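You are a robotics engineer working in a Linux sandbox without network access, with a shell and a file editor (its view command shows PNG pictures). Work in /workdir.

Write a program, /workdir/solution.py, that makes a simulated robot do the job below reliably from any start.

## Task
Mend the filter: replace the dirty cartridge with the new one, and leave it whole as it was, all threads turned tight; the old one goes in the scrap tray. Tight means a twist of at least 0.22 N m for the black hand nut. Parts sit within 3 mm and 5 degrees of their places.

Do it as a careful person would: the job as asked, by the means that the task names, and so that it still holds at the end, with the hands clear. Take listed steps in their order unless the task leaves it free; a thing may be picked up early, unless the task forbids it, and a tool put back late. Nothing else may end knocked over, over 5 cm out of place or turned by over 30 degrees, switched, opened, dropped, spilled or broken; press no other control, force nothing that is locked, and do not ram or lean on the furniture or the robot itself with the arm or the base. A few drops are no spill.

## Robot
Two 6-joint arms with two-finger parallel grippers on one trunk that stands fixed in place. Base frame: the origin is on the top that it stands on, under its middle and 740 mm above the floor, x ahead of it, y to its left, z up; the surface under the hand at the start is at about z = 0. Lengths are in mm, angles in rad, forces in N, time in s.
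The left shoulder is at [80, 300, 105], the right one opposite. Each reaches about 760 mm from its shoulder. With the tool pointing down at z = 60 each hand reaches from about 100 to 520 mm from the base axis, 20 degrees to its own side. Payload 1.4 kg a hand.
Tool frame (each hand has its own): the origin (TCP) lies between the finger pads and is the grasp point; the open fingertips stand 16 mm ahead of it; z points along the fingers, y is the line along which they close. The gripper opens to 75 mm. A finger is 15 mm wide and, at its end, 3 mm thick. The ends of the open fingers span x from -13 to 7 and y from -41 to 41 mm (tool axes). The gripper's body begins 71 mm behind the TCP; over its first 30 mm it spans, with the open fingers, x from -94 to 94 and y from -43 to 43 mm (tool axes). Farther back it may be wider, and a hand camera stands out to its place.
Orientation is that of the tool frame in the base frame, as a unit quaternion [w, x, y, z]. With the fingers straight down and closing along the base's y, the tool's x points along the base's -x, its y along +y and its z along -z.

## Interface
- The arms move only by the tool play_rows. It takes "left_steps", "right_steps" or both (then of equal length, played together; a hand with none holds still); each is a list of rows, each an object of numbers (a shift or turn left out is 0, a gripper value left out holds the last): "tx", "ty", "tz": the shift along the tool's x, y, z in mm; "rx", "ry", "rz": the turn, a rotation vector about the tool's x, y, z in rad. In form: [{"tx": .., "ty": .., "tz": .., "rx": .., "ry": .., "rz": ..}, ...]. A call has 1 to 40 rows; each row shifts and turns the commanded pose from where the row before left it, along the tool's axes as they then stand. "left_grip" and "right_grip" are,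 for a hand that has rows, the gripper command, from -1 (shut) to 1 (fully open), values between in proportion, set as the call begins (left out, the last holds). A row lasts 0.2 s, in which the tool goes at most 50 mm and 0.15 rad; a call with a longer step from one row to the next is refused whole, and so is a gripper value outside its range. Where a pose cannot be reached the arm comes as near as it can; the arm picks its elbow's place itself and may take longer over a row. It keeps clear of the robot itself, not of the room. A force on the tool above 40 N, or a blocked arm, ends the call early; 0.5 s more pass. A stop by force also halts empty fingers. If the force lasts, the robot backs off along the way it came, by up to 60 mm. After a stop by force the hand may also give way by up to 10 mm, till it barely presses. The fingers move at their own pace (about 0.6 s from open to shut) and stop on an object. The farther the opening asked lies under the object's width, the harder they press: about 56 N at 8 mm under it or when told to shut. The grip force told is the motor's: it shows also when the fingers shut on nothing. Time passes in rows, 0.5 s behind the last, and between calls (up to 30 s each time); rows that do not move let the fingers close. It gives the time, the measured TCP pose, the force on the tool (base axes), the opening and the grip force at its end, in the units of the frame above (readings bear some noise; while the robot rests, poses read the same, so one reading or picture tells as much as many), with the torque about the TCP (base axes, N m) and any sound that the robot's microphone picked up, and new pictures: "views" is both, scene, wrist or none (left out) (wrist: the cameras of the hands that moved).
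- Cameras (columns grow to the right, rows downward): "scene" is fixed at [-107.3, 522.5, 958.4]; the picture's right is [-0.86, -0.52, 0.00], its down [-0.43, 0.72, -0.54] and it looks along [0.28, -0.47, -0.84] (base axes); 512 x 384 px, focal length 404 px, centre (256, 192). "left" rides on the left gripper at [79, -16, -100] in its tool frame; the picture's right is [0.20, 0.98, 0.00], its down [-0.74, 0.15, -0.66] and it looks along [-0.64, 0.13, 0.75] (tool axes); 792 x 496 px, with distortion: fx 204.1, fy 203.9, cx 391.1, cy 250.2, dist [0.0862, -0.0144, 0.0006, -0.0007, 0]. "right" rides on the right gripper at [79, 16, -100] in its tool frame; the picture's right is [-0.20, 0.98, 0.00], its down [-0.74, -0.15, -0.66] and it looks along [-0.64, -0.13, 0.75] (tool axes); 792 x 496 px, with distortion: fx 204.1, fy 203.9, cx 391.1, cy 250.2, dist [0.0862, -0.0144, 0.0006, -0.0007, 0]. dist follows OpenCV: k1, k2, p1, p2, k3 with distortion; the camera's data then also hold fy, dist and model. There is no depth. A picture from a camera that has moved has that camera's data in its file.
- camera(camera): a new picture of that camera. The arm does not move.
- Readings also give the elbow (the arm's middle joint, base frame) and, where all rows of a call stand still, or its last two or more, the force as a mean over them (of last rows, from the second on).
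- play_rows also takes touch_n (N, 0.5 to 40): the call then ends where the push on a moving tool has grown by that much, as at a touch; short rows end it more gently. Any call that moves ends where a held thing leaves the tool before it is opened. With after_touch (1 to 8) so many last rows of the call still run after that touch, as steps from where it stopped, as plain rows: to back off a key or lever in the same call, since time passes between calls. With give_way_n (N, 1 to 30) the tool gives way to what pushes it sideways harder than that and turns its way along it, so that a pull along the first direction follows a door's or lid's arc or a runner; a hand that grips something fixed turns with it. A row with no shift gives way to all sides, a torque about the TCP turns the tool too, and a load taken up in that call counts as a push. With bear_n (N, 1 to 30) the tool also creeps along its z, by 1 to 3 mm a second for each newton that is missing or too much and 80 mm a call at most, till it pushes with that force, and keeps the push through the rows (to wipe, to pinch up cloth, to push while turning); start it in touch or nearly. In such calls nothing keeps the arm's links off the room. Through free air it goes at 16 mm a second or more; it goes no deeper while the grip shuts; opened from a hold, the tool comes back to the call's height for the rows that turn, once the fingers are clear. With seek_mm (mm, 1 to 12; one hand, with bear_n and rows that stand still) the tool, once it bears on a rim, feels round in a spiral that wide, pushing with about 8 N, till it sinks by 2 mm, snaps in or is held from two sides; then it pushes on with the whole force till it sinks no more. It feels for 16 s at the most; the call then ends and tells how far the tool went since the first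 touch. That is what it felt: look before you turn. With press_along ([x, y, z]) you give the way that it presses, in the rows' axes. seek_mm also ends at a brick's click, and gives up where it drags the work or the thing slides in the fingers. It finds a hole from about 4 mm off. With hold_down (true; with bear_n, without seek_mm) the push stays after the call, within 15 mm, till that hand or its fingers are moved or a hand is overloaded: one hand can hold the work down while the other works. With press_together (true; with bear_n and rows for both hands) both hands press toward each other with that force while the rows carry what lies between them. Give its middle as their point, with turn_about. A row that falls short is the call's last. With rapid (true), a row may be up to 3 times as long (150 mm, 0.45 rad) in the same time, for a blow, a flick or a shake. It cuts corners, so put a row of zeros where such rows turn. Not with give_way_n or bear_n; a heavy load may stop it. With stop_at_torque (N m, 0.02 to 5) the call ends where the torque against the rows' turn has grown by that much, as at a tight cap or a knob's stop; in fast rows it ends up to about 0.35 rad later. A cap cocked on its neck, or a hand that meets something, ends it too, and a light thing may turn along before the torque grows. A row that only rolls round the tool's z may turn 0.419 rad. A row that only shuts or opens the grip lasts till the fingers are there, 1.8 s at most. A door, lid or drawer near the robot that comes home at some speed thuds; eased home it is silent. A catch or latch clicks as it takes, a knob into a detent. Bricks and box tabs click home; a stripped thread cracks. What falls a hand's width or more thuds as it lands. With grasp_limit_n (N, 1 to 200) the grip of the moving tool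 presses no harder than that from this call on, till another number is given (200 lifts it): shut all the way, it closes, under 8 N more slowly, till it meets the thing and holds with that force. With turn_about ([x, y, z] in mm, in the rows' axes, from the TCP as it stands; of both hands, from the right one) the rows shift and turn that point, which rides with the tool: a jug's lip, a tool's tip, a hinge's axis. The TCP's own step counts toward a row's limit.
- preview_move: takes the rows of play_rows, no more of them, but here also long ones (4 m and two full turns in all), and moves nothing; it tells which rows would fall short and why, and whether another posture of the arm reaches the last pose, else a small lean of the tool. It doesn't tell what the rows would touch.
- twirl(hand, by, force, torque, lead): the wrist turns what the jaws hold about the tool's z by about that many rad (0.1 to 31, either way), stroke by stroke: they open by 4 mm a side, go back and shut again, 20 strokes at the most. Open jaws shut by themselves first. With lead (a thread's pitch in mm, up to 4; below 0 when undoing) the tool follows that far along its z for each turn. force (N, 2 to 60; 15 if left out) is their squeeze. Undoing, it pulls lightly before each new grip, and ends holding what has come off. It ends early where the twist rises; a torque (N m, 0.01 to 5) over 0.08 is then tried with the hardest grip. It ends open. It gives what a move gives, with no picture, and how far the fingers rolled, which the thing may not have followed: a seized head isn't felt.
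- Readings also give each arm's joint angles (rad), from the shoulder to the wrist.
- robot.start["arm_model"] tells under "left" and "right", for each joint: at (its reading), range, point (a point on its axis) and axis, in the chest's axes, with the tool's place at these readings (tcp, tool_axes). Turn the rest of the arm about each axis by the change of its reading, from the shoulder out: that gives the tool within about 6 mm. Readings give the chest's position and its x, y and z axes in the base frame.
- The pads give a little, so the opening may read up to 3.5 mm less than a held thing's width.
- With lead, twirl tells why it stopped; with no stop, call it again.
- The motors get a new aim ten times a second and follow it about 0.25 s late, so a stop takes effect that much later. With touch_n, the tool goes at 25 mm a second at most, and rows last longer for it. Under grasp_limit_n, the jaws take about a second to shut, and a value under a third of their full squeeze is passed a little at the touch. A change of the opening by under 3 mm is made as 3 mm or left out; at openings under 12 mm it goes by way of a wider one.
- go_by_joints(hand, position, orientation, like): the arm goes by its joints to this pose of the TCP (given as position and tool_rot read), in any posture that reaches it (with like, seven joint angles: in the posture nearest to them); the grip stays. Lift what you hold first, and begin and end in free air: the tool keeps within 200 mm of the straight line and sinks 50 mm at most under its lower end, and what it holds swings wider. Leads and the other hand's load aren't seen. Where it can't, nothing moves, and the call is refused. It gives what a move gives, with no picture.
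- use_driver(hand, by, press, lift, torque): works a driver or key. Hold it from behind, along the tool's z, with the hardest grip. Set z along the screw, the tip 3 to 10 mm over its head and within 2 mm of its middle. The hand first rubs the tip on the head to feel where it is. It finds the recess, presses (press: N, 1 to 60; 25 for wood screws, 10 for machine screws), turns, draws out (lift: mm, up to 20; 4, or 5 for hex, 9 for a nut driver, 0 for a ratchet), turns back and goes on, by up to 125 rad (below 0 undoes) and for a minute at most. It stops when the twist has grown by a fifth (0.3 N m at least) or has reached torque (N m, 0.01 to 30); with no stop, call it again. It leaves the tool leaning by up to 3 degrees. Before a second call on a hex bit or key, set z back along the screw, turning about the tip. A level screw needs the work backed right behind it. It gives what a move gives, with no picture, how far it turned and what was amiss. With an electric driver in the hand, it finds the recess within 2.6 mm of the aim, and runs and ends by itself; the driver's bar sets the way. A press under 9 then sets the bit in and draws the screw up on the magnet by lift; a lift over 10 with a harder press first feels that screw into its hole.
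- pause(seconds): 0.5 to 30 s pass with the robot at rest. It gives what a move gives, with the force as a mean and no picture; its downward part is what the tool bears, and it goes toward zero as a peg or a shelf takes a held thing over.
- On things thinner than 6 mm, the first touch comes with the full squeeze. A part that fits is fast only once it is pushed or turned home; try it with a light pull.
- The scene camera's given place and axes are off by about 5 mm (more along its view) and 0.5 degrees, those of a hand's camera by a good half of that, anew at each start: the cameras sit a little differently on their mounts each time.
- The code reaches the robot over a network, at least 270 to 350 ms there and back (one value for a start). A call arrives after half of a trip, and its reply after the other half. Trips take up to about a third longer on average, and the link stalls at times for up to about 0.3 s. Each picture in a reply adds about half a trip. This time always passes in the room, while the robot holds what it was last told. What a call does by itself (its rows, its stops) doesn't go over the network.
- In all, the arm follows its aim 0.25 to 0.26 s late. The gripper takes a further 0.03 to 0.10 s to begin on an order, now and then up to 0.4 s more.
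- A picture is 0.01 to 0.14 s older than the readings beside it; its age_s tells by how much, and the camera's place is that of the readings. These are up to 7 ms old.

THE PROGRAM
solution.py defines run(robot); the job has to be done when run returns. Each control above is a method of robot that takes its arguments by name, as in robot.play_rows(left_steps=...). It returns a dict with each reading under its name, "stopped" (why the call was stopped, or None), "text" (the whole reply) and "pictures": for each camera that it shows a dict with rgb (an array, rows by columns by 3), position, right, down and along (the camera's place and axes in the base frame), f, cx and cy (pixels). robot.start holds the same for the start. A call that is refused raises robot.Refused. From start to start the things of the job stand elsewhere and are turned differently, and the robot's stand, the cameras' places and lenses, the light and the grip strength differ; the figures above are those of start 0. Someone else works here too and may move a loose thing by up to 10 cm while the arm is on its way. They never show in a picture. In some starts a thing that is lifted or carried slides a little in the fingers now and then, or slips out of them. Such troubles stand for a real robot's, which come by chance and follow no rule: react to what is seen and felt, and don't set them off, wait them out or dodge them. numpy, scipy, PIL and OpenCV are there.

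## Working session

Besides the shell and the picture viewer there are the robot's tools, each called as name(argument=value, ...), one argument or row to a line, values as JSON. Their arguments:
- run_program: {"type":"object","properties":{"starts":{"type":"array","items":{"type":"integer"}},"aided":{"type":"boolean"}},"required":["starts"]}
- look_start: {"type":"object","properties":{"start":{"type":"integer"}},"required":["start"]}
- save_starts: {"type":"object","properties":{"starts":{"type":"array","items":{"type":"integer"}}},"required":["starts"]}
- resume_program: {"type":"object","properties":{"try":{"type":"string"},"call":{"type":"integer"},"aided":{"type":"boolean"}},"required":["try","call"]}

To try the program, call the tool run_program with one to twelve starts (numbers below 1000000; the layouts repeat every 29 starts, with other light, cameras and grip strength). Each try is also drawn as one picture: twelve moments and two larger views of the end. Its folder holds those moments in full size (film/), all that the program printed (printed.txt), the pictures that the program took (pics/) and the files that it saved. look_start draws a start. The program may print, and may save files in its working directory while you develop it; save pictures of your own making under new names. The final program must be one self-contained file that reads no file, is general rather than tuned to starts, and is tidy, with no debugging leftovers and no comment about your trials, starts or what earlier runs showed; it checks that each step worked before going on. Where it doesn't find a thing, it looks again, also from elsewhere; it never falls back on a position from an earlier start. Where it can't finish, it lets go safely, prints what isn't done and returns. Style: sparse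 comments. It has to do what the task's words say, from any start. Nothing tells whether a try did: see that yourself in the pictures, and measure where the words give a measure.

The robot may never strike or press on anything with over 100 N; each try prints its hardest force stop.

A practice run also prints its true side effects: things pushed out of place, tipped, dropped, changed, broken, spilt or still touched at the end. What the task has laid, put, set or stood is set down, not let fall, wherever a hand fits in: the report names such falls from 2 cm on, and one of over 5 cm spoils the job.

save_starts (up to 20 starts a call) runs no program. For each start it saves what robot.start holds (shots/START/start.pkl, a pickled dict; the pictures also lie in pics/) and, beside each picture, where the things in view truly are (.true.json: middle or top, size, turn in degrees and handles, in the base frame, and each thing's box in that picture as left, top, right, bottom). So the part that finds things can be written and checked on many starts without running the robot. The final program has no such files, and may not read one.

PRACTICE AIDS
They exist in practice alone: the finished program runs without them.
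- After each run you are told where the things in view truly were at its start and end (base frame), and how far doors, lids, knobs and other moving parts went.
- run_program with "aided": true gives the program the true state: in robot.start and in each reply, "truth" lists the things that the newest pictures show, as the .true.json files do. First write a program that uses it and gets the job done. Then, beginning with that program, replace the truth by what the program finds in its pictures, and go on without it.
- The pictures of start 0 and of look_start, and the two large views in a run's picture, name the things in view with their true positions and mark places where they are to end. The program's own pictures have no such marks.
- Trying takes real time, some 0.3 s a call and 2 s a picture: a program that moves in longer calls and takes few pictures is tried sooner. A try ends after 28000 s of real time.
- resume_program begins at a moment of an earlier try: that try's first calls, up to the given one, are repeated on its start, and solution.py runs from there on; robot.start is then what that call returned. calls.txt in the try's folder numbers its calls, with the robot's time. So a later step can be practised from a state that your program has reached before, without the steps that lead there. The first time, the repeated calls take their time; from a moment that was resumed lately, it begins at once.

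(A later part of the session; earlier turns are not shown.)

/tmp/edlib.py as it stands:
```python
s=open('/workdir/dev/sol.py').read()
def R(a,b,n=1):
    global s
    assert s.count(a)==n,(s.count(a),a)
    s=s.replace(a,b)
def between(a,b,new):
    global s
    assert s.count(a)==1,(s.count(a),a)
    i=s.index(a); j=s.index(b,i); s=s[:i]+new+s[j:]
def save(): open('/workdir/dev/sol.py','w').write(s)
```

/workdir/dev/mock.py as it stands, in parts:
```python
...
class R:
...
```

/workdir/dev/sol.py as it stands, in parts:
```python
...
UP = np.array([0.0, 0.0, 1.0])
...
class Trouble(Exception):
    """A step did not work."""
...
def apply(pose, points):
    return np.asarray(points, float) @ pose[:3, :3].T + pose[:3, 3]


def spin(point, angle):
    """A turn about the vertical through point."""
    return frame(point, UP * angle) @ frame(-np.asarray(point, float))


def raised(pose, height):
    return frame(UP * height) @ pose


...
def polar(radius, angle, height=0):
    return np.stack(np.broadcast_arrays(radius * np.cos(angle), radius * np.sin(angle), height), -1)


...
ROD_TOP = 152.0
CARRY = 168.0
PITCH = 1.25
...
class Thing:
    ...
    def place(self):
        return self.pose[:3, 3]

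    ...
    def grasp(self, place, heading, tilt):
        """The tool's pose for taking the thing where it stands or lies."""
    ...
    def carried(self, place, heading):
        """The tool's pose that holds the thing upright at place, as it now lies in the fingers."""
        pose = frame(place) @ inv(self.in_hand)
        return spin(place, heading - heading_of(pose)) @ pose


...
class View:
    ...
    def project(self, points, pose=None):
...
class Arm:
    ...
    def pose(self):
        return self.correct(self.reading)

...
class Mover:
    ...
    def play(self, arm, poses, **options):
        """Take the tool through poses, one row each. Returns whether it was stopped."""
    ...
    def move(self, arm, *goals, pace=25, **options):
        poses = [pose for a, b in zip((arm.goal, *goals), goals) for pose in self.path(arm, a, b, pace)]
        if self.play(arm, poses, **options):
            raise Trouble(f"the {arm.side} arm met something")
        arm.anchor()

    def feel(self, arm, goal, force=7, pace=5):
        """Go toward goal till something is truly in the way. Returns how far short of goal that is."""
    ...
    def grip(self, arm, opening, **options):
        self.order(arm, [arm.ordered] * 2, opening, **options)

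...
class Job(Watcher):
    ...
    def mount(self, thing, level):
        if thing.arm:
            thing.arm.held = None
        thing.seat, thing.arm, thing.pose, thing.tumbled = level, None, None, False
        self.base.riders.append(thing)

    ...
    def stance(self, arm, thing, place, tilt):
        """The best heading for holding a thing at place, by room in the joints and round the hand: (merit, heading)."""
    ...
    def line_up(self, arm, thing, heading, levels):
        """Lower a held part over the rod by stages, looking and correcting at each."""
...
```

```bash
cd /workdir; sed -n 900,1353p dev/sol.py
```

```text
        if thing.arm:
            thing.arm.held = None
        thing.seat, thing.arm, thing.pose, thing.tumbled = level, None, None, False
        self.base.riders.append(thing)

    def use(self, arm):
        if self.busy not in (None, arm):
            self.park(self.busy)
        self.busy = arm

    def park(self, arm):
        self.travel(arm, arm.post(220, 0.55 * arm.outward, 215, rad(25)))

    def withdraw(self):
        """Set down whatever is still held and take the hands clear."""
        for arm in self.arms:
            for ending in (self.put_aside, self.put_straight_down):
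                try:
                    if arm.held:
                        ending(arm, arm.held)
                except Trouble as trouble:
                    print(f"Setback in letting go: {trouble}")
        if self.busy:
            self.grip(self.busy, OPEN)
            self.park(self.busy)

    # ------------------------------------------------------------ finding things

    def survey(self):
        for arm in self.arms:
            self.move(arm, frame((-40, 0, 30)) @ arm.goal, arm.post(190, 0, 230, rad(25)), grip=OPEN)
        scene = View(self.robot.start["pictures"]["scene"])
        self.suppose(self.base, self.scan(scene, self.base, np.array([230.0, 0, 0]), 220)[1])
        for arm in sorted(self.arms, key=lambda arm: -arm.distance(self.base.place)):
            self.use(arm)
            self.calibrate(arm)
            for bearing in (0, 0.9 * arm.outward):
                self.travel(arm, arm.post(175, bearing, 200, rad(17)))
                view = self.picture(arm)
                self.bare |= view.plan(view.wood)
                self.see_tray(view)
                if self.new.pose is None:
                    self.pick_out(arm, view, self.new, arm.foot + polar(200, bearing), 210)
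        if self.new.pose is None:
            self.find(self.new)
        if self.tray is None:
            self.find_tray()

    def viewpoint(self, arm, place, back, height, turn, tilt):
        heading = arm.bearing(place) + turn
        pose = aim(place * FLAT + polar(-back, heading, height), heading, rad(tilt))
        return arm.within_reach(pose, arm.post(270, arm.bearing(place), height, rad(30)))

    def calibrate(self, arm):
        """Learn the arm's errors from its fingers and from the filter, seen from several sides."""
        for back, turn in ((70, 0), (120, 0), (90, 0.4), (90, -0.4)):
            self.move(arm, self.viewpoint(arm, self.base.place, back, 250, turn, 27))
            view = self.picture(arm)
            self.adjust(arm, view, None, FIXED, (10, 5, 2.5))
            if self.lock_on(arm, view) or self.pick_out(arm, view, self.base, self.base.place * FLAT, 220):
                break
        else:
            raise Trouble("the filter was not found")
        for viewpoint in ((20, 210, 0.9, 25), (20, 210, -0.9, 25), (40, 200, 0, 40), (10, 200, 0, 20)):
            self.move(arm, self.viewpoint(arm, self.base.place, *viewpoint))
            view = self.picture(arm)
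            self.adjust(arm, view, None, FIXED, (5, 2.5))
            if self.sight(arm, self.base, view):
                self.bare |= view.plan(view.wood)

    def lookouts(self, near):
        """Pictures of the table from many sides, the likeliest first: (arm, view, middle of what it shows)."""
        posts = [(arm, radius, bearing) for arm in self.arms for radius in (175, 270) for bearing in (-1.1, -0.4, 0.4, 1.1)]
        for arm, radius, bearing in sorted(posts, key=lambda p: norm(p[0].foot + polar(p[1] + 20, p[2]) - near * FLAT)):
            self.use(arm)
            self.travel(arm, arm.post(radius, bearing, 200, rad(20)))
            view = self.picture(arm)
            self.bare |= view.plan(view.wood)
            yield arm, view, arm.foot + polar(radius + 20, bearing)

    def find(self, thing):
        near, thing.pose = self.base.place if thing.pose is None else thing.place, None
        for arm, view, middle in self.lookouts(near):
            if self.pick_out(arm, view, thing, middle, 210):
                return
        raise Trouble(f"the {thing.name} was not found")

    def find_tray(self):
        if not any(self.see_tray(view) for _, view, _ in self.lookouts(self.busy.pose[:3, 3])):
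            raise Trouble("the tray was not found")

    # ------------------------------------------------------------ choosing how to stand

    def stance(self, arm, thing, place, tilt):
        """The best heading for holding a thing at place, by room in the joints and round the hand: (merit, heading)."""
        on_rod = norm((place - self.base.place)[:2]) < 20
        posts = self.posts([thing, self.base] if on_rod else [thing])
        sweep = (-1, 0, 1) if on_rod and thing is self.nut else (0,)
        lift = CARRY - place[2] + max(0, thing.grip.slack - 15) if on_rod else 60
        options = []
        for heading in {round(thing.facing(arm.bearing(place) + turn, tilt), 4) for turn in 0.25 * np.arange(-8, 9)}:
            poses = [thing.grasp(place, heading + s, tilt) for s in sweep]
            higher = [raised(pose, lift) for pose in poses]
            if is_plain(tilt):
                higher.append(arm.midway(poses[0], CARRY + thing.grip.level))
            room, clear = arm.room(*poses, *higher), min(clearance(pose, posts) for pose in poses)
            merit = min(clear, 30) + 5 * min(clear - 10, 0) + 100 * min(room, 0.15) + 3000 * min(room - 0.03, 0)
            options.append((merit - 6 * abs(heading - arm.bearing(place)), heading))
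        return max(options)

    def choose(self, thing, places):
        """The arm and the lean that suit holding a thing at all the places: (merit, arm, lean)."""
        options = []
        for arm in sorted(self.arms, key=lambda arm: max(map(arm.distance, places))):
            options += [(min(self.stance(arm, thing, place, tilt)[0] for place in places) - 2 - rank, arm, tilt)
                        for rank, tilt in enumerate(rad(thing.grip.fallen if thing.pitch else thing.grip.standing))]
            best = max(options, key=lambda option: option[0])
            if best[0] > 10:
                break
        return best

    def vacant_spot(self, arm, thing, low):
        """Bare table in the arm's easy reach, well away from all else; for a low way there, close by as well."""
        bare = cv2.morphologyEx(self.bare.astype(np.uint8), cv2.MORPH_CLOSE, np.ones((3, 3)))
        space = cv2.distanceTransform(bare, cv2.DIST_L2, 5) * CELL
        posts = self.posts([thing])
        spots = []
        for ring, ray in np.ndindex(8 if low else 5, 31):
            spot = arm.foot + polar(210 + 25 * ring, 0.1 * ray - 1.5)
            way = np.linspace(spot, thing.place, 8)[:7 if low else 1, None, :2]
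            gaps = norm(posts[:, :2] - way, axis=-1) - posts[:, 2] + 40 * (posts[:, 3] < 40)
            free = space[tuple(((spot - GRID[0, 0])[:2] / CELL).astype(int))]
            swing = abs(wrap(arm.bearing(spot) - arm.bearing(self.base.place)))
            detour = norm((spot - thing.place)[:2]) / 2 if low else 8 * swing + 2 * abs(ring - 2)
            spots.append((2 * min(free, 100) + min(gaps.min(), 130) + 4 * min(gaps.min() - 60, 0) - detour, spot))
        for _, spot in sorted(spots, key=lambda s: -s[0])[:60]:
            merit, heading = self.stance(arm, thing, spot, thing.lean)
            if merit > 15:
                print("spot", spot.round(), round(_), round(merit), "lean", round(np.degrees(thing.lean)), "turn", round(heading - arm.bearing(spot), 2))  # dbg
                return spot, heading
        raise Trouble("there is no free spot on the table")

    # ------------------------------------------------------------ taking

    def place_of(self, thing):
        return self.base.place + UP * thing.seat if thing in self.base.riders else thing.place

    def take(self, thing, put):
        """Pick a thing up with a grip that suits the way it is to be put, or else for handing it on."""
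        if put == self.put_in_tray and self.tray is None:
            self.find_tray()
        mounted = thing in self.base.riders
        self.doubt[30:, 30:] += np.eye(2)
        for _ in range(5):
            place, thing.well_held = self.place_of(thing), put == self.put_aside
            if put != self.put_aside and (thing is self.old or not thing.pitch):
                end = self.tray[:3, 3] if thing is self.old else self.base.place + UP * thing.home
                merit, arm, tilt = self.choose(thing, [place, end])
                thing.well_held = mounted or merit > -20
            if put == self.put_aside or not thing.well_held:
                merit, arm, tilt = self.choose(thing, [place])
            self.use(arm)
            heading = self.stance(arm, thing, place, tilt)[1]
            print("take", thing.name, "pitch", thing.pitch, thing.well_held, arm.side, place.round(), "tilt", np.degrees(tilt).round(), "turn", round(heading - arm.bearing(place), 2), "merit", round(merit), "spout", gaussian_filter1d(self.spout, 2, mode="wrap").argmax())  # dbg
            if self.approach(arm, thing, heading, tilt):
                break
        else:
            raise Trouble("it does not stay in one place")
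        if mounted and thing is self.nut:
            self.unscrew(arm, heading, tilt)
        else:
            self.squeeze(arm, thing)
            self.hold(arm, thing, self.place_of(thing))
        self.move(arm, raised(arm.goal, 20), pace=5)
        self.check_hold(arm)
        if mounted:
            self.settle(arm, thing.carried(self.base.place + UP * thing.place[2], heading_of(arm.pose)), tries=1)
            self.move(arm, thing.carried(self.base.place + UP * CARRY, heading_of(arm.pose)), pace=9)

    def approach(self, arm, thing, heading, tilt):
        """Bring the open fingers round a thing, looking on the way. False if it turns out to stand elsewhere."""
        def target():
            return thing.grasp(self.place_of(thing), heading, tilt)

        top, pitch = self.aloft(arm, target())[2, 3] - target()[2, 3], thing.pitch
        for lift in (top, 40, 0) if top > 70 else (top, 0):
            goal = raised(target(), lift)
            if lift == top:
                self.travel(arm, goal, grip=OPEN)
            elif lift:
                self.move(arm, goal, pace=18)
            elif self.feel(arm, raised(goal, 3), 10) > 6:
                raise Trouble("the fingers met something on the way down")
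            else:
                self.settle(arm, goal, tries=1)
                thing.tumbled = False
            if lift == top and not is_plain(tilt):
                continue
            if not self.sight(arm, self.base if thing in self.base.riders else thing) and lift:
                raise Trouble("it is not seen where it stood")
            if thing.pitch != pitch or gap(raised(target(), lift), goal) > (30 if lift else 12):
                return False
        self.settle(arm, target())
        return True

    def squeeze(self, arm, thing, force=None):
        self.grip(arm, 0, grasp_limit_n=force or thing.grip.force)
        if abs(arm.opening - thing.grip.width) > 3:
            self.grip(arm, 0)
        if abs(arm.opening - thing.grip.width) > 4:
            raise Trouble(f"the fingers closed to {arm.opening:.0f} mm")

    def hold(self, arm, thing, place):
        """Note how a thing lies in the shut fingers. A fallen one that has to stand is counted a quarter turn further up."""
        pose = frame(place, UP * (heading_of(arm.pose) - np.pi * (tilt_of(arm.pose) > 0)))
        if thing.pitch and thing is not self.old:
            pose = pose @ thing.body
            thing.pitch -= 1
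            pose = pose @ inv(thing.body)
        thing.in_hand = inv(arm.pose) @ pose
        thing.in_hand[1, 3] -= apply(thing.in_hand @ thing.body, UP * thing.grip.level)[1]
        thing.arm, arm.held, thing.pose, thing.taken = arm, thing, pose, thing.in_hand
        if thing in self.base.riders:
            self.base.riders.remove(thing)

    # ------------------------------------------------------------ setting down

    def beside_rod(self, arm, thing, toward, heading):
        swing = np.copysign(thing.radius + 30, arm.bearing(toward) - arm.bearing(self.base.place))
        return spin(arm.foot, swing / arm.distance(self.base.place)) @ thing.carried(self.base.place + UP * CARRY, heading)

    def top_up(self, arm, thing):
        """Look at the hold and make up for any slide, so that the thing passes over the rod. Returns the last view."""
        for _ in range(3):
            view = self.picture(arm)
            self.check_hold(arm, view)
            if thing.place[2] > CARRY - 6:
                break
            self.move(arm, self.aloft(arm, arm.goal), pace=9)
        return view

    def pass_rod(self, arm, goal):
        if self.feel(arm, arm.within_reach(goal, raised(goal, -30)), 8) > 3:
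            raise Trouble("it met the rod")

    def carry(self, arm, thing, place, heading):
        if self.near_rod(thing, thing.place):
            self.top_up(arm, thing)
            self.pass_rod(arm, self.beside_rod(arm, thing, place, heading_of(arm.pose)))
        self.travel(arm, thing.carried(place, heading))

    def carry_to_rod(self, arm, thing, heading):
        if not self.near_rod(thing, thing.place):
            beside = self.beside_rod(arm, thing, thing.place, heading)
            self.travel(arm, arm.within_reach(frame(polar(-60, arm.bearing(beside[:3, 3]))) @ beside, beside))
        self.sight(arm, self.base, self.top_up(arm, thing))
        self.pass_rod(arm, thing.carried(self.base.place + UP * CARRY, heading))

    def release(self, arm, thing, place):
        arm.held = None
        thing.stand(place, heading_of(thing.pose))
        self.grip(arm, OPEN)
        self.move(arm, arm.within_reach(raised(arm.goal, 45), arm.goal), pace=10)

    def set_down(self, arm, thing, spot, heading):
        for height in (30, 20):
            if self.feel(arm, thing.carried(spot + UP * height, heading), 10) > 8:
                raise Trouble("something is in its way")
            if height == 30:
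                self.check_hold(arm)
        self.feel(arm, thing.carried(spot - UP * (7 + thing.slide), heading), 5, 3)
        if thing.place[2] > spot[2] + 6:
            raise Trouble("something is under it")
        self.release(arm, thing, thing.place * FLAT + UP * spot[2])
        if not self.sight(arm, thing):
            raise Trouble("it does not stand where it was put")

    def put_aside(self, arm, thing):
        low = thing.pose[2, 2] < 0.85 or not is_plain(thing.lean)
        spot, heading = self.vacant_spot(arm, thing, low)
        if low:
            self.move(arm, arm.within_reach(raised(arm.goal, 40), arm.goal), pace=9)
            if self.feel(arm, thing.carried(spot + UP * 45, heading), 12, 10) > 8:
                raise Trouble("something is in its way")
        else:
            self.carry(arm, thing, spot + UP * 60, heading)
        self.set_down(arm, thing, spot, heading)

    def put_straight_down(self, arm, thing):
        self.feel(arm, raised(arm.goal, -thing.place[2] - 7 - thing.slide), 5)
        self.release(arm, thing, thing.place * FLAT)

    def put_in_tray(self, arm, thing):
        for _ in range(3):
            planned = self.tray[:3, 3]
            heading = self.stance(arm, thing, planned, thing.lean)[1]
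            self.carry(arm, thing, planned + UP * 100, heading)
            view = self.picture(arm)
            self.check_hold(arm, view)
            if not self.see_tray(view):
                break
            if norm(self.tray[:3, 3] - planned) < 30:
                self.move(arm, thing.carried(self.tray[:3, 3] + UP * 50, heading), pace=12)
                return self.set_down(arm, thing, self.tray[:3, 3], heading)
        self.tray = None
        raise Trouble("the tray is not where it was")

    def line_up(self, arm, thing, heading, levels):
        """Lower a held part over the rod by stages, looking and correcting at each."""
        def over(level):
            return thing.carried(self.base.place + UP * level, heading)

        self.doubt[30:, 30:] += np.eye(2)
        for level in levels:
            if level == CARRY:
                self.carry_to_rod(arm, thing, heading)
            elif self.feel(arm, over(level), 8) > 4 and thing.place[2] > self.base.place[2] + level + 3:
                raise Trouble("it caught on the way down")
            for _ in range(3):
                view = self.picture(arm)
                if not (self.check_hold(arm, view) and (self.sight(arm, self.base, view) or level == CARRY)):
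                    raise Trouble("it is not seen over the filter")
                off = gap(arm.pose, over(level))
                self.settle(arm, over(level), 1.0, 0.4)
                if off < 8:
                    break
        return over

    def put_on_base(self, arm, thing):
        heading = self.stance(arm, thing, self.base.place + UP * thing.home, thing.lean)[1]
        levels = (CARRY, 68, 43) if thing is self.housing else (CARRY, 55)
        for _ in range(4):
            over = self.line_up(arm, thing, heading, levels)
            self.feel(arm, over(thing.home - 5), 6, 2)
            if thing.place[2] < self.base.place[2] + thing.home + 4:
                break
            levels = levels[-1:]
        else:
            raise Trouble("it does not go home")
        self.release(arm, thing, thing.place)
        self.mount(thing, thing.home)
        level = self.level_on_rod(arm, thing, thing.home + 1)
        if level is None or level > thing.home + 3.5:
            thing.seat = level or thing.home
            raise Trouble("it does not sit on its seat")

    # ------------------------------------------------------------ the nut

    def on_thread(self, heading, tilt):
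        return self.nut.grasp(self.base.place + UP * self.nut.seat, heading, tilt)

    def stroke(self, arm, tilt, end, rate, lead=PITCH, pull=0, **options):
        """Turn the hand about the rod to the heading end, following the thread. Returns whether it was stopped."""
        start = end + wrap(heading_of(arm.goal) - end)
        angles = np.linspace(start, end, int(abs(end - start) / rate) + 2)[1:]
        poses = [raised(self.on_thread(a, tilt), (a - start) * lead / (2 * np.pi)) for a in angles]
        stopped = self.play(arm, poses + [raised(poses[-1], pull)] * (3 if pull else 0), **options)
        self.nut.seat += wrap(heading_of(arm.pose) - start) * lead / (2 * np.pi)
        return stopped

    def regrip(self, arm, tilt, heading, look, force=None):
        """Let go of the nut, swing back and take it again."""
        self.grip(arm, 47)
        self.stroke(arm, tilt, heading, 0.13, lead=0)
        if look:
            level = self.level_on_rod(arm, self.nut, self.nut.seat)
            print("nut level", self.nut.seat, level)  # dbg
            if level is not None:
                self.nut.seat += np.clip(level - self.nut.seat, -1.5, 1.5) / 2
        self.settle(arm, self.on_thread(heading, tilt), 1.5, 1, 1)
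        self.squeeze(arm, self.nut, force)

    def comes_away(self, arm):
        """After a light pull: whether the nut went up with the hand."""
        return arm.pose[2, 3] - self.on_thread(0, tilt_of(arm.pose))[2, 3] > 3

    def unscrew(self, arm, heading, tilt):
        for count in range(45):
            self.regrip(arm, tilt, heading - 1, look=count % 5 == 4, force=None if count else 45)
            if self.stroke(arm, tilt, heading + 1, 0.12, pull=4.5):
                raise Trouble("it does not turn")
            if self.comes_away(arm):
                self.hold(arm, self.nut, self.base.place + UP * (arm.pose[2, 3] - self.base.place[2] - self.nut.grip.level))
                return
        raise Trouble("it does not come off")

    def start_thread(self, arm, heading):
        """Set the held nut on the rod's end and turn it till the thread holds it."""
        nut, levels = self.nut, (CARRY, ROD_TOP + 5)
        for _ in range(5):
            over = self.line_up(arm, nut, heading + 1, levels)
            self.feel(arm, over(ROD_TOP - 3), 4, 1)
            level = ROD_TOP - 2
            turns = [spin(self.base.place, -a) @ over(level - a * PITCH / (2 * np.pi)) for a in np.linspace(0, 2, 21)]
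            self.play(arm, turns)
            low = nut.place[2]
            self.play(arm, [raised(turns[-1], low - self.base.place[2] - level + 5)] * 3)
            print("thread", low, nut.place[2] - low)  # dbg
            if nut.place[2] < low + 2.6:
                self.play(arm, [raised(turns[-1], 1.5)] * 2)
                return self.mount(nut, ROD_TOP - 0.5)
            self.move(arm, raised(arm.goal, 3), pace=3)
            levels = levels[-1:]
        raise Trouble("its thread does not catch")

    def screw_on(self, arm, nut):
        tilt = np.clip(nut.lean, *rad([15, 28]))
        heading = self.stance(arm, nut, self.base.place + UP * ROD_TOP, tilt)[1]
        self.start_thread(arm, heading)
        for count in range(45):
            self.regrip(arm, tilt, heading + 1, look=count % 5 == 0)
            stopped = self.stroke(arm, tilt, heading - 1, 0.1, stop_at_torque=0.15)
            if (stopped or nut.seat < nut.home - 0.5) and self.tighten(arm, tilt, heading):
                break
        else:
            raise Trouble("it does not get tight")
        self.grip(arm, OPEN)
        self.move(arm, raised(arm.goal, 25), pace=10)
        level = self.level_on_rod(arm, nut, nut.home)
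        print("final level", level)  # dbg
        if level is None or level > nut.home + 3.5:
            raise Trouble("it is not down on the housing")

    def tighten(self, arm, tilt, heading):
        """Turn on by small steps till the twist is there. False if the nut still runs."""
        self.grip(arm, 47)
        self.stroke(arm, tilt, heading + 0.8, 0.13, lead=0)
        self.stroke(arm, tilt, heading + 0.5, 0.1, lead=0)
        friction = np.clip(arm.moment[2], 0.02, 0.15)
        self.squeeze(arm, self.nut, 45)
        twists = [0]
        for angle in heading + np.arange(0.45, -0.8, -0.05):
            self.play(arm, [self.on_thread(angle, tilt)] * 3)
            twists.append(arm.moment[2] - friction)
            if min(twists[-2:]) > TWIST:
                print(f"The nut is tight at about {twists[-1]:.2f} N m")
                return True
            if len(twists) > 8 and max(twists[-3:]) < 0.12:
                break
        return False


def run(robot):
    job = Job(robot)
    try:
        job.mend()
    except Trouble as trouble:
        print(f"Gave up, as {trouble}. Not done: {', '.join(name for *_, name in job.steps)}.")
    else:
        print("The filter is mended.")
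    try:
        job.withdraw()
    except Trouble as trouble:
        print(f"The hands may not be clear, as {trouble}.")
```

```bash
cd /workdir; cat dev/wrap.py; cat solution.py; ls dev runs
```

```text
import numpy as np, cv2, os, pickle, glob, time, traceback, sys
import sol
from sol import *
from harness import Rec,getlog,End,unpack
TN={'filter':'clear filter housing','housing':'clear filter housing','nut':'black hand nut','new cartridge':'cartridge','dirty cartridge':'dirty cartridge'}
Base=sol.Job
class Job(Base):
    out='dbg'
    def call(s,arm,rows,**a):
        r=super().call(arm,rows,**a)
        if 'views' not in a:
            P=arm.pose; o={k.replace(arm.side+'_',''):round(v,2) for k,v in a.items()}
            print(s.robot.n,'t%.0f'%r['time'],arm.side[0],len(rows),o or '','p',P[:3,3].round(1),'h%.2f'%wrap(heading_of(P)-arm.bearing(P[:3,3])),'F',arm.force,'M',arm.moment,'w',arm.opening,r[arm.side+'_grip_force'],(r['stopped'] or '')[:110],*[l for l in r['text'].split('\n') if not l.startswith(('left','right','time','chest','stopped in'))])
        return r
    def debug(s,view,thing,targets,miss,match,surprise,pose):
        name=thing.name if thing else 'fingers'
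        t=s.robot.truths.get(TN.get(name))
        print(s.robot.n,'  see',name,'n',len(miss),'match %.2f med %.2f surprise %.0f'%(match,np.median(abs(miss)),surprise),'at',pose[:3,3].round(1),'tilt',np.degrees(pose[:2,2]).round(1),*(['truth',t['centre'],t['foot_top_z'][0],t['tilt']] if t and thing else []),'FAIL' if match<.55 or surprise>60 else '')
        os.makedirs(s.out,exist_ok=True)
        c=np.clip((targets.min(0)+targets.max(0))/2,(130,130),(662,366)).astype(int)-130
        im=view.picture['rgb'][c[1]:c[1]+260,c[0]:c[0]+260]
        im=cv2.resize((255*(im/255.)**.7).astype(np.uint8),None,fx=2,fy=2,interpolation=cv2.INTER_CUBIC)
        for u,m in zip(targets,miss): cv2.circle(im,tuple(((u-c+.5)*2).astype(int).tolist()),1,(0,255,0) if abs(m)<.9 else (255,0,0),-1)
        im=np.ascontiguousarray(im[::-1,::-1]); cv2.putText(im,'%d %s %.2f'%(s.robot.n,name,match),(5,20),0,.7,(255,0,255),2)
        cv2.imwrite('%s/%03d_%s.jpg'%(s.out,s.robot.n,name.replace(' ','_')),im[...,::-1])
    def mark(s):
        print('==== STEP',s.steps[0][2],'call',s.robot.n)
        if s.robot.robot is None: return
        r=s.robot; s.robot=None
        pickle.dump((s,r.n,r.truths),open(f'ck_{6-len(s.steps)}.pkl','wb')); s.robot=r
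sol.Job=Job
def run(robot):
    sol.run(Rec(robot))
def resume(robot,run,k):
    s,n,t=pickle.load(open(glob.glob(f'/workdir/runs/{run}*/ck_{k}.pkl')[0],'rb'))
    s.robot=Rec(robot); s.robot.n=n; s.robot.truths=t; s.survey=lambda:None
    del s.survey; Job.survey=lambda s:None
    sol.Job=lambda r:s
    sol.run(robot)
if __name__=='__main__':
    Job.out='/tmp/dbg'
    try: sol.run(Rec(None,getlog(sys.argv[1])))
    except End: print('END OF LOG')
import sys
sys.path.insert(0,'/workdir/dev')
from wrap import run
dev:
__pycache__
bias.py
core.py
dbg.py
dump.py
errm.py
errm2.py
errm3.py
errm4.py
errm5.py
ex1.py
ex2.py
ex3.py
ex4.py
ex5.py
ex6.py
ex7.py
ex8.py
exp.py
fing.py
fing2.py
geo.py
harness.py
kin.py
lag.py
lib.py
mock.py
mockf.py
mont.py
nutfit.py
off.py
pics.py
pv.py
rel.py
rel2.py
sol.py
sol_015.py
sol_016.py
sol_018.py
sol_019.py
t1.py
t2.py
t3.py
t4.py
t5.py
t6.py
t6b.py
t7.py
t8.py
th.py
trk.py
tv.py
viz.py
wrap.py

runs:
003_start0
004_start0
004_start10
004_start17
004_start5
005_start0
006_start0
007_start0
008_start0
009_start0
010_start0
011_start0
012_start0
013_start0
014_start4
015_start1
015_start10
015_start4
015_start6
016_start13
016_start15
016_start19
016_start24
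016_start6
016_start8
017_start10
017_start4
018_start10
018_start4
019_start1
019_start15
019_start24
019_start6
019_start8
tmp
```

```bash
cd /workdir; grep -n "self.base.place + UP" dev/sol.py; grep -n "thread\|Setback" runs/019_start24/printed.txt | head -60
```

```text
740:        offs = norm(middles - view.project(self.base.place + UP * 125), axis=1)
1045:        return self.base.place + UP * thing.seat if thing in self.base.riders else thing.place
1056:                end = self.tray[:3, 3] if thing is self.old else self.base.place + UP * thing.home
1076:            self.settle(arm, thing.carried(self.base.place + UP * thing.place[2], heading_of(arm.pose)), tries=1)
1077:            self.move(arm, thing.carried(self.base.place + UP * CARRY, heading_of(arm.pose)), pace=9)
1129:        return spin(arm.foot, swing / arm.distance(self.base.place)) @ thing.carried(self.base.place + UP * CARRY, heading)
1156:        self.pass_rod(arm, thing.carried(self.base.place + UP * CARRY, heading))
1210:            return thing.carried(self.base.place + UP * level, heading)
1229:        heading = self.stance(arm, thing, self.base.place + UP * thing.home, thing.lean)[1]
1249:        return self.nut.grasp(self.base.place + UP * self.nut.seat, heading, tilt)
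1282:                self.hold(arm, self.nut, self.base.place + UP * (arm.pose[2, 3] - self.base.place[2] - self.nut.grip.level))
1307:        heading = self.stance(arm, nut, self.base.place + UP * ROD_TOP, tilt)[1]
244:Setback with the new cartridge: the new cartridge left the fingers
371:thread 153.98724444317273 4.4114833792998525
386:thread 153.620990018665 4.6880008721844035
401:thread 153.81478950615576 4.413619881659429
415:thread 153.41882122267506 4.6544132132839025
430:thread 153.6010089442318 3.7956196650971776
432:Setback with the nut: its thread does not catch
485:thread 153.37303703495138 4.250050629756004
500:thread 153.9180478296803 4.753436230862263
516:thread 153.58381906541922 3.87443535388482
532:thread 153.7887660375603 4.74943262980338
547:thread 153.9068402499079 4.453678485670281
549:Setback with the nut: its thread does not catch
604:thread 154.18469070775328 5.630801406872166
619:thread 153.949639119121 5.2208283434787575
636:thread 153.89795922224403 3.6520286819776118
655:thread 153.8390970023612 4.63975572498245
671:thread 153.95037188944798 4.654863239644953
673:Setback with the nut: its thread does not catch
727:thread 153.81320958076122 4.53030332256327
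743:thread 153.5803978978226 4.487174486587293
758:thread 153.74406032579353 4.6624155288997144
773:thread 153.52459245530977 3.497740222768641
790:thread 154.05697874817506 5.1154666133930675
792:Setback with the nut: its thread does not catch
823:Setback with the nut: the nut left the fingers
863:thread 153.945198639543 4.419096138802786
879:thread 153.60786536712456 5.13490455798609
894:thread 153.90047445092 4.360525117201377
911:thread 153.66788191683983 4.921330297028021
926:thread 153.72308629865788 4.7748156873050505
928:Setback with the nut: its thread does not catch
984:thread 153.85652294728848 4.3578887872970995
999:thread 153.75454110574665 4.536877919037039
1014:thread 153.7881106590422 4.695195494548102
1031:thread 153.97031976997025 5.163738815282642
1049:thread 153.8176316964907 4.781924845679583
1051:Setback with the nut: its thread does not catch
1109:thread 154.10169352891174 4.613517615715267
1125:thread 154.33919269668957 4.901747196441704
1140:thread 154.15125927550145 4.470556902191646
1156:thread 154.00078873488926 4.842178590932974
1172:thread 153.88257832189458 4.380333233234836
1174:Setback with the nut: its thread does not catch
1227:thread 153.60287959293083 4.724134634423791
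1244:thread 153.8249134056907 4.635540722686187
1261:thread 153.74673723560602 4.575263288380654
1279:thread 153.74000577413543 4.8166282541346845
1294:thread 153.57938221706337 4.650341739352314
1296:Setback with the nut: its thread does not catch
```

```bash
cd /tmp; cat > e20.py <<'EOF'
from edlib import *
R('''    def picture(self, arm):''','''    def rod(self, level):
        return apply(self.base.pose, UP * level)

    def picture(self, arm):''')
R("view.project(self.base.place + UP * 125)","view.project(self.rod(125))")
R("return self.base.place + UP * thing.seat if","return self.rod(thing.seat) if")
R("else self.base.place + UP * thing.home\n","else self.rod(thing.home)\n")
R("thing.carried(self.base.place + UP * thing.place[2], ","thing.carried(self.rod(thing.place[2]), ")
R("thing.carried(self.base.place + UP * CARRY, ","thing.carried(self.rod(CARRY), ",3)
R("self.stance(arm, thing, self.base.place + UP * thing.home, thing.lean)","self.stance(arm, thing, self.rod(thing.home), thing.lean)")
R("self.nut.grasp(self.base.place + UP * self.nut.seat, heading, tilt)","self.nut.grasp(self.rod(self.nut.seat), heading, tilt)")
R("self.base.place + UP * (arm.pose[2, 3] - self.base.place[2] - self.nut.grip.level))","self.rod(arm.pose[2, 3] - self.base.place[2] - self.nut.grip.level))")
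R("self.stance(arm, nut, self.base.place + UP * ROD_TOP, tilt)","self.stance(arm, nut, self.rod(ROD_TOP), tilt)")
R('''    def line_up(self, arm, thing, heading, levels):''','''    def line_up(self, arm, thing, heading, levels, aside=0):''')
R("return thing.carried(self.base.place + UP * level, heading)","return thing.carried(self.rod(level) + aside, heading)")
between('''        nut, levels = self.nut, (CARRY, ROD_TOP + 5)''','''    def screw_on''','''        nut, levels = self.nut, (CARRY, ROD_TOP + 5)
        for off, quarter in ((0, 0), (2.5, 2), (2.5, 0), (2.5, 1), (2.5, 3), (4.5, 2), (4.5, 0)):
            aside = polar(off, heading + 1 + quarter * np.pi / 2)
            over = self.line_up(arm, nut, heading + 1, levels, aside)
            self.feel(arm, over(ROD_TOP - 3), 4, 1)
            level = ROD_TOP - 2
            turns = [spin(self.rod(level) + aside, -a) @ over(level - a * PITCH / (2 * np.pi)) for a in np.linspace(0, 2, 21)]
            self.play(arm, turns)
            low = nut.place[2]
            self.play(arm, [raised(turns[-1], low - self.base.place[2] - level + 5)] * 3)
            print("thread", off, quarter, low, nut.place[2] - low)  # dbg
            if nut.place[2] < low + 2.6:
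                self.play(arm, [raised(turns[-1], 1.5)] * 2)
                return self.mount(nut, ROD_TOP - 0.5)
            self.move(arm, raised(arm.goal, 3), over(ROD_TOP + 7), pace=15)
            levels = levels[-1:]
        raise Trouble("its thread does not catch")

''')
save()
EOF
python e20.py; cd /workdir/dev; grep -n "self.base.place + " sol.py; sed -n 1,200p mock.py | head -120
```

```text
831:            posts += [(*(self.base.place + polar(radius, angle))[:2], 14, 130) for radius in (112, 137, 160)]
import sys,json,pickle,glob,time,io,contextlib
import sol
from sol import *
np.set_printoptions(precision=2,suppress=True,linewidth=170)
class R:
    Refused=KeyError
class M(sol.Job):
    def mark(s): pass
    def debug(s,*a): pass
    def setup(s,T):
        s.base.stand(np.array([900,0,0.])); s.T=T; s.rows=0; s.calls=0; s.pics=0; s.minroom=9; s.mingap=(99,); s.turned=0; s.bare|=s.picture(None).plan(None); s.see_tray(None)
    def call(s,arm,rows,**o):
        s.calls+=1; s.rows+=len(rows); P=arm.ordered
        for r in rows:
            v=np.array([r.get(k,0) for k in ("tx","ty","tz","rx","ry","rz")],float)
            assert norm(v[:3])<=50 and norm(v[3:])<=.15,v
            P=P@frame(v[:3],v[3:]); arm.joints,room=arm.solve(P,arm.joints); s.minroom=min(s.minroom,arm.room(P))
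            g=clearance(P,s.posts([t for t in s.things if t.pose is not None and norm((apply(t.pose@t.body,UP*t.grip.level if t.grip else UP)-P[:3,3])[:2])<30 or t.pitch]))
            t=arm.held
            if t and (P@t.in_hand)[2,2]<.98 and P[2,3]>t.radius+35:
                s.low=min(getattr(s,'low',99),apply(P@t.in_hand@t.body,polar(t.radius,rad(np.arange(0,360,20))[:,None],(0,t.height)).reshape(-1,3))[:,2].min())
            s.low=min(getattr(s,'low',99),(apply(P,HAND[:,:3])[:,2]-HAND[:,3])[HAND[:,3]>12].min())
            s.mingap=min(s.mingap,(round(g),s.steps[0][2] if s.steps else 'end',tuple(P[:3,3].round())))
        arm.reading=P
        g=o.get(arm.side+'_grip')
        if g is not None: arm.opening=s.steps[0][0].grip.width if g==-1 else (g+1)*OPEN/2
        if arm.held: arm.held.pose=arm.pose@arm.held.in_hand
        arm.moment=np.array([0,0,.5 if arm.opening<40 else 0])
        return dict(stopped=None,text="")
    def picture(s,arm):
        s.pics+=1
        class V:
            wood=None
            def plan(v,m):
                b=(GRID[...,0]>-60)&(GRID[...,1]>-600)
                l=s.T['leaflet']; a=rad(l['yaw']); d=GRID[...,:2]-l['centre'][:2]
                b&=~((abs(d@[np.cos(a),np.sin(a)])<210)&(d@[-np.sin(a),np.cos(a)]>-97))
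                b&=(abs(GRID[...,:2]-s.T['scrap tray']['centre'][:2])>(70,85)).any(-1)
                return b
        return V()
    def adjust(s,*a): return True
    def lock_on(s,*a):
        s.base.stand(np.array([*s.T['black hand nut']['centre'][:2],0.])); s.spout[int(s.T['water filter base']['yaw']+146)%360]=1; return True
    def scan(s,*a): return 1,frame([*s.T['black hand nut']['centre'][:2],0.])
    def check_hold(s,*a): s.pics+=1; return True
    def pick_out(s,arm,view,thing,*a):
        thing.stand(np.array([*s.T['cartridge']['centre'][:2],0.])); return True
    def sight(s,*a): return True
    def see_tray(s,v): s.tray=frame([*s.T['scrap tray']['centre'][:2],4.],UP*np.pi/2); return True
    def level_on_rod(s,arm,t,g): s.pics+=1; return g
    def comes_away(s,arm): return s.nut.seat>152
    def start_thread(s,arm,h):
        try: return sol.Job.start_thread(s,arm,h)
        except Trouble as e:
            if 'catch' not in str(e): raise
        s.mount(s.nut,151.5)
def build(k):
    st=pickle.load(open(f'/workdir/shots/{k}/start.pkl','rb'))
    T={t['name']:t for t in json.load(open(glob.glob(f'/workdir/shots/{k}/pics/*scene*.true.json')[0]))['things']}
    if 'scrap tray' not in T: return None
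    r=R(); r.start=st; m=M(r); m.setup(T); return m
for k in map(int,sys.argv[1:] if __name__=='__main__' else []):
    st=pickle.load(open(f'/workdir/shots/{k}/start.pkl','rb'))
    T={t['name']:t for t in json.load(open(glob.glob(f'/workdir/shots/{k}/pics/*scene*.true.json')[0]))['things']}
    if 'scrap tray' not in T: continue
    r=R(); r.start=st; m=M(r); m.setup(T); t0=time.time()
    f=io.StringIO()
    with contextlib.redirect_stdout(f):
        try: m.mend(); m.withdraw()
        except Trouble as e: print('GAVE UP',e)
    print('##',k,'calls',m.calls,'rows',m.rows,'pics',m.pics,'room %.2f'%m.minroom,'gap',m.mingap[0],m.mingap[1],np.array(m.mingap[2]),'%.0fs'%(time.time()-t0))
    for l in f.getvalue().split('\n'):
        if l.startswith(('take','Set','GAVE','spot')): print('   ',l)
```

```bash
cd /workdir/dev; (python mock.py 24 1 > /tmp/m1.txt 2>&1 &) ; python mock.py 8 3 2>&1 | cut -c1-170; sleep 3; cut -c1-170 /tmp/m1.txt; cp sol.py sol_020.py
```

```text
## 8 calls 307 rows 3229 pics 76 room 0.04 gap 25 take off the nut [258.  53. 188.] 20s
    take nut pitch 0 True left [239.   6. 144.] tilt 26.0 turn 0.0 merit 41 spout 128
    spot [130. 551.   0.] 311 45 lean 26 turn -0.0
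    take housing pitch 0 True left [239.   6.  30.] tilt 35.0 turn 0.0 merit 42 spout 128
    spot [267. 187.   0.] 301 45 lean 35 turn 0.0
    take dirty cartridge pitch 0 True left [239.   6.  30.] tilt 30.0 turn -0.5 merit 31 spout 128
    take new cartridge pitch 0 True right [ 277. -336.    0.] tilt 30.0 turn -0.25 merit 39 spout 128
    take housing pitch 0 True left [267. 187.   0.] tilt 35.0 turn 0.0 merit 42 spout 128
    take nut pitch 0 True left [130. 551.   0.] tilt 26.0 turn 0.0 merit 41 spout 128
## 3 calls 306 rows 3200 pics 76 room 0.03 gap 25 take off the nut [ 249. -142.  188.] 20s
    take nut pitch 0 True right [ 214. -105.  144.] tilt 26.0 turn 0.0 merit 41 spout 53
    spot [ 300. -401.    0.] 320 45 lean 26 turn -0.0
    take housing pitch 0 True right [ 214. -105.   30.] tilt 35.0 turn 0.0 merit 42 spout 53
    spot [ 206. -484.    0.] 314 45 lean 35 turn 0.0
    take dirty cartridge pitch 0 True left [ 214. -105.   30.] tilt 35.0 turn 0.0 merit 36 spout 53
    take new cartridge pitch 0 True right [ 294. -233.    0.] tilt 30.0 turn 0.0 merit 40 spout 53
    take housing pitch 0 True right [ 206. -484.    0.] tilt 35.0 turn 0.0 merit 42 spout 53
    take nut pitch 0 True right [ 300. -401.    0.] tilt 26.0 turn 0.0 merit 41 spout 53
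## 24 calls 308 rows 3250 pics 76 room 0.04 gap 17 take off the nut [134. -24. 210.] 20s
    take nut pitch 0 True right [152. -32. 144.] tilt 22.0 turn 0.0 merit 41 spout 3
    spot [ 299. -401.    0.] 317 45 lean 22 turn 0.0
    take housing pitch 0 True right [152. -32.  30.] tilt 35.0 turn 0.0 merit 42 spout 3
    spot [ 206. -484.    0.] 311 45 lean 35 turn 0.0
    take dirty cartridge pitch 0 True left [152. -32.  30.] tilt 30.0 turn -0.0 merit 37 spout 3
    take new cartridge pitch 0 True right [ 293. -228.    0.] tilt 30.0 turn 0.0 merit 40 spout 3
    take housing pitch 0 True right [ 206. -484.    0.] tilt 35.0 turn -0.0 merit 42 spout 3
    take nut pitch 0 True right [ 299. -401.    0.] tilt 22.0 turn -0.0 merit 41 spout 3
## 1 calls 305 rows 3174 pics 76 room 0.02 gap 25 take off the nut [ 244. -141.  188.] 21s
    take nut pitch 0 True right [ 208. -105.  144.] tilt 26.0 turn -0.0 merit 41 spout 23
    spot [ 290. -253.    0.] 320 45 lean 26 turn -0.0
    take housing pitch 0 True right [ 208. -105.   30.] tilt 35.0 turn -0.0 merit 42 spout 23
    spot [ 332. -449.    0.] 315 45 lean 35 turn 0.0
    take dirty cartridge pitch 0 True left [ 208. -105.   30.] tilt 35.0 turn 0.0 merit 36 spout 23
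    take new cartridge pitch 0 True right [ 189. -374.    0.] tilt 30.0 turn -0.75 merit 35 spout 23
    take housing pitch 0 True right [ 332. -449.    0.] tilt 35.0 turn -0.0 merit 42 spout 23
    take nut pitch 0 True right [ 290. -253.    0.] tilt 26.0 turn -0.0 merit 41 spout 23
```

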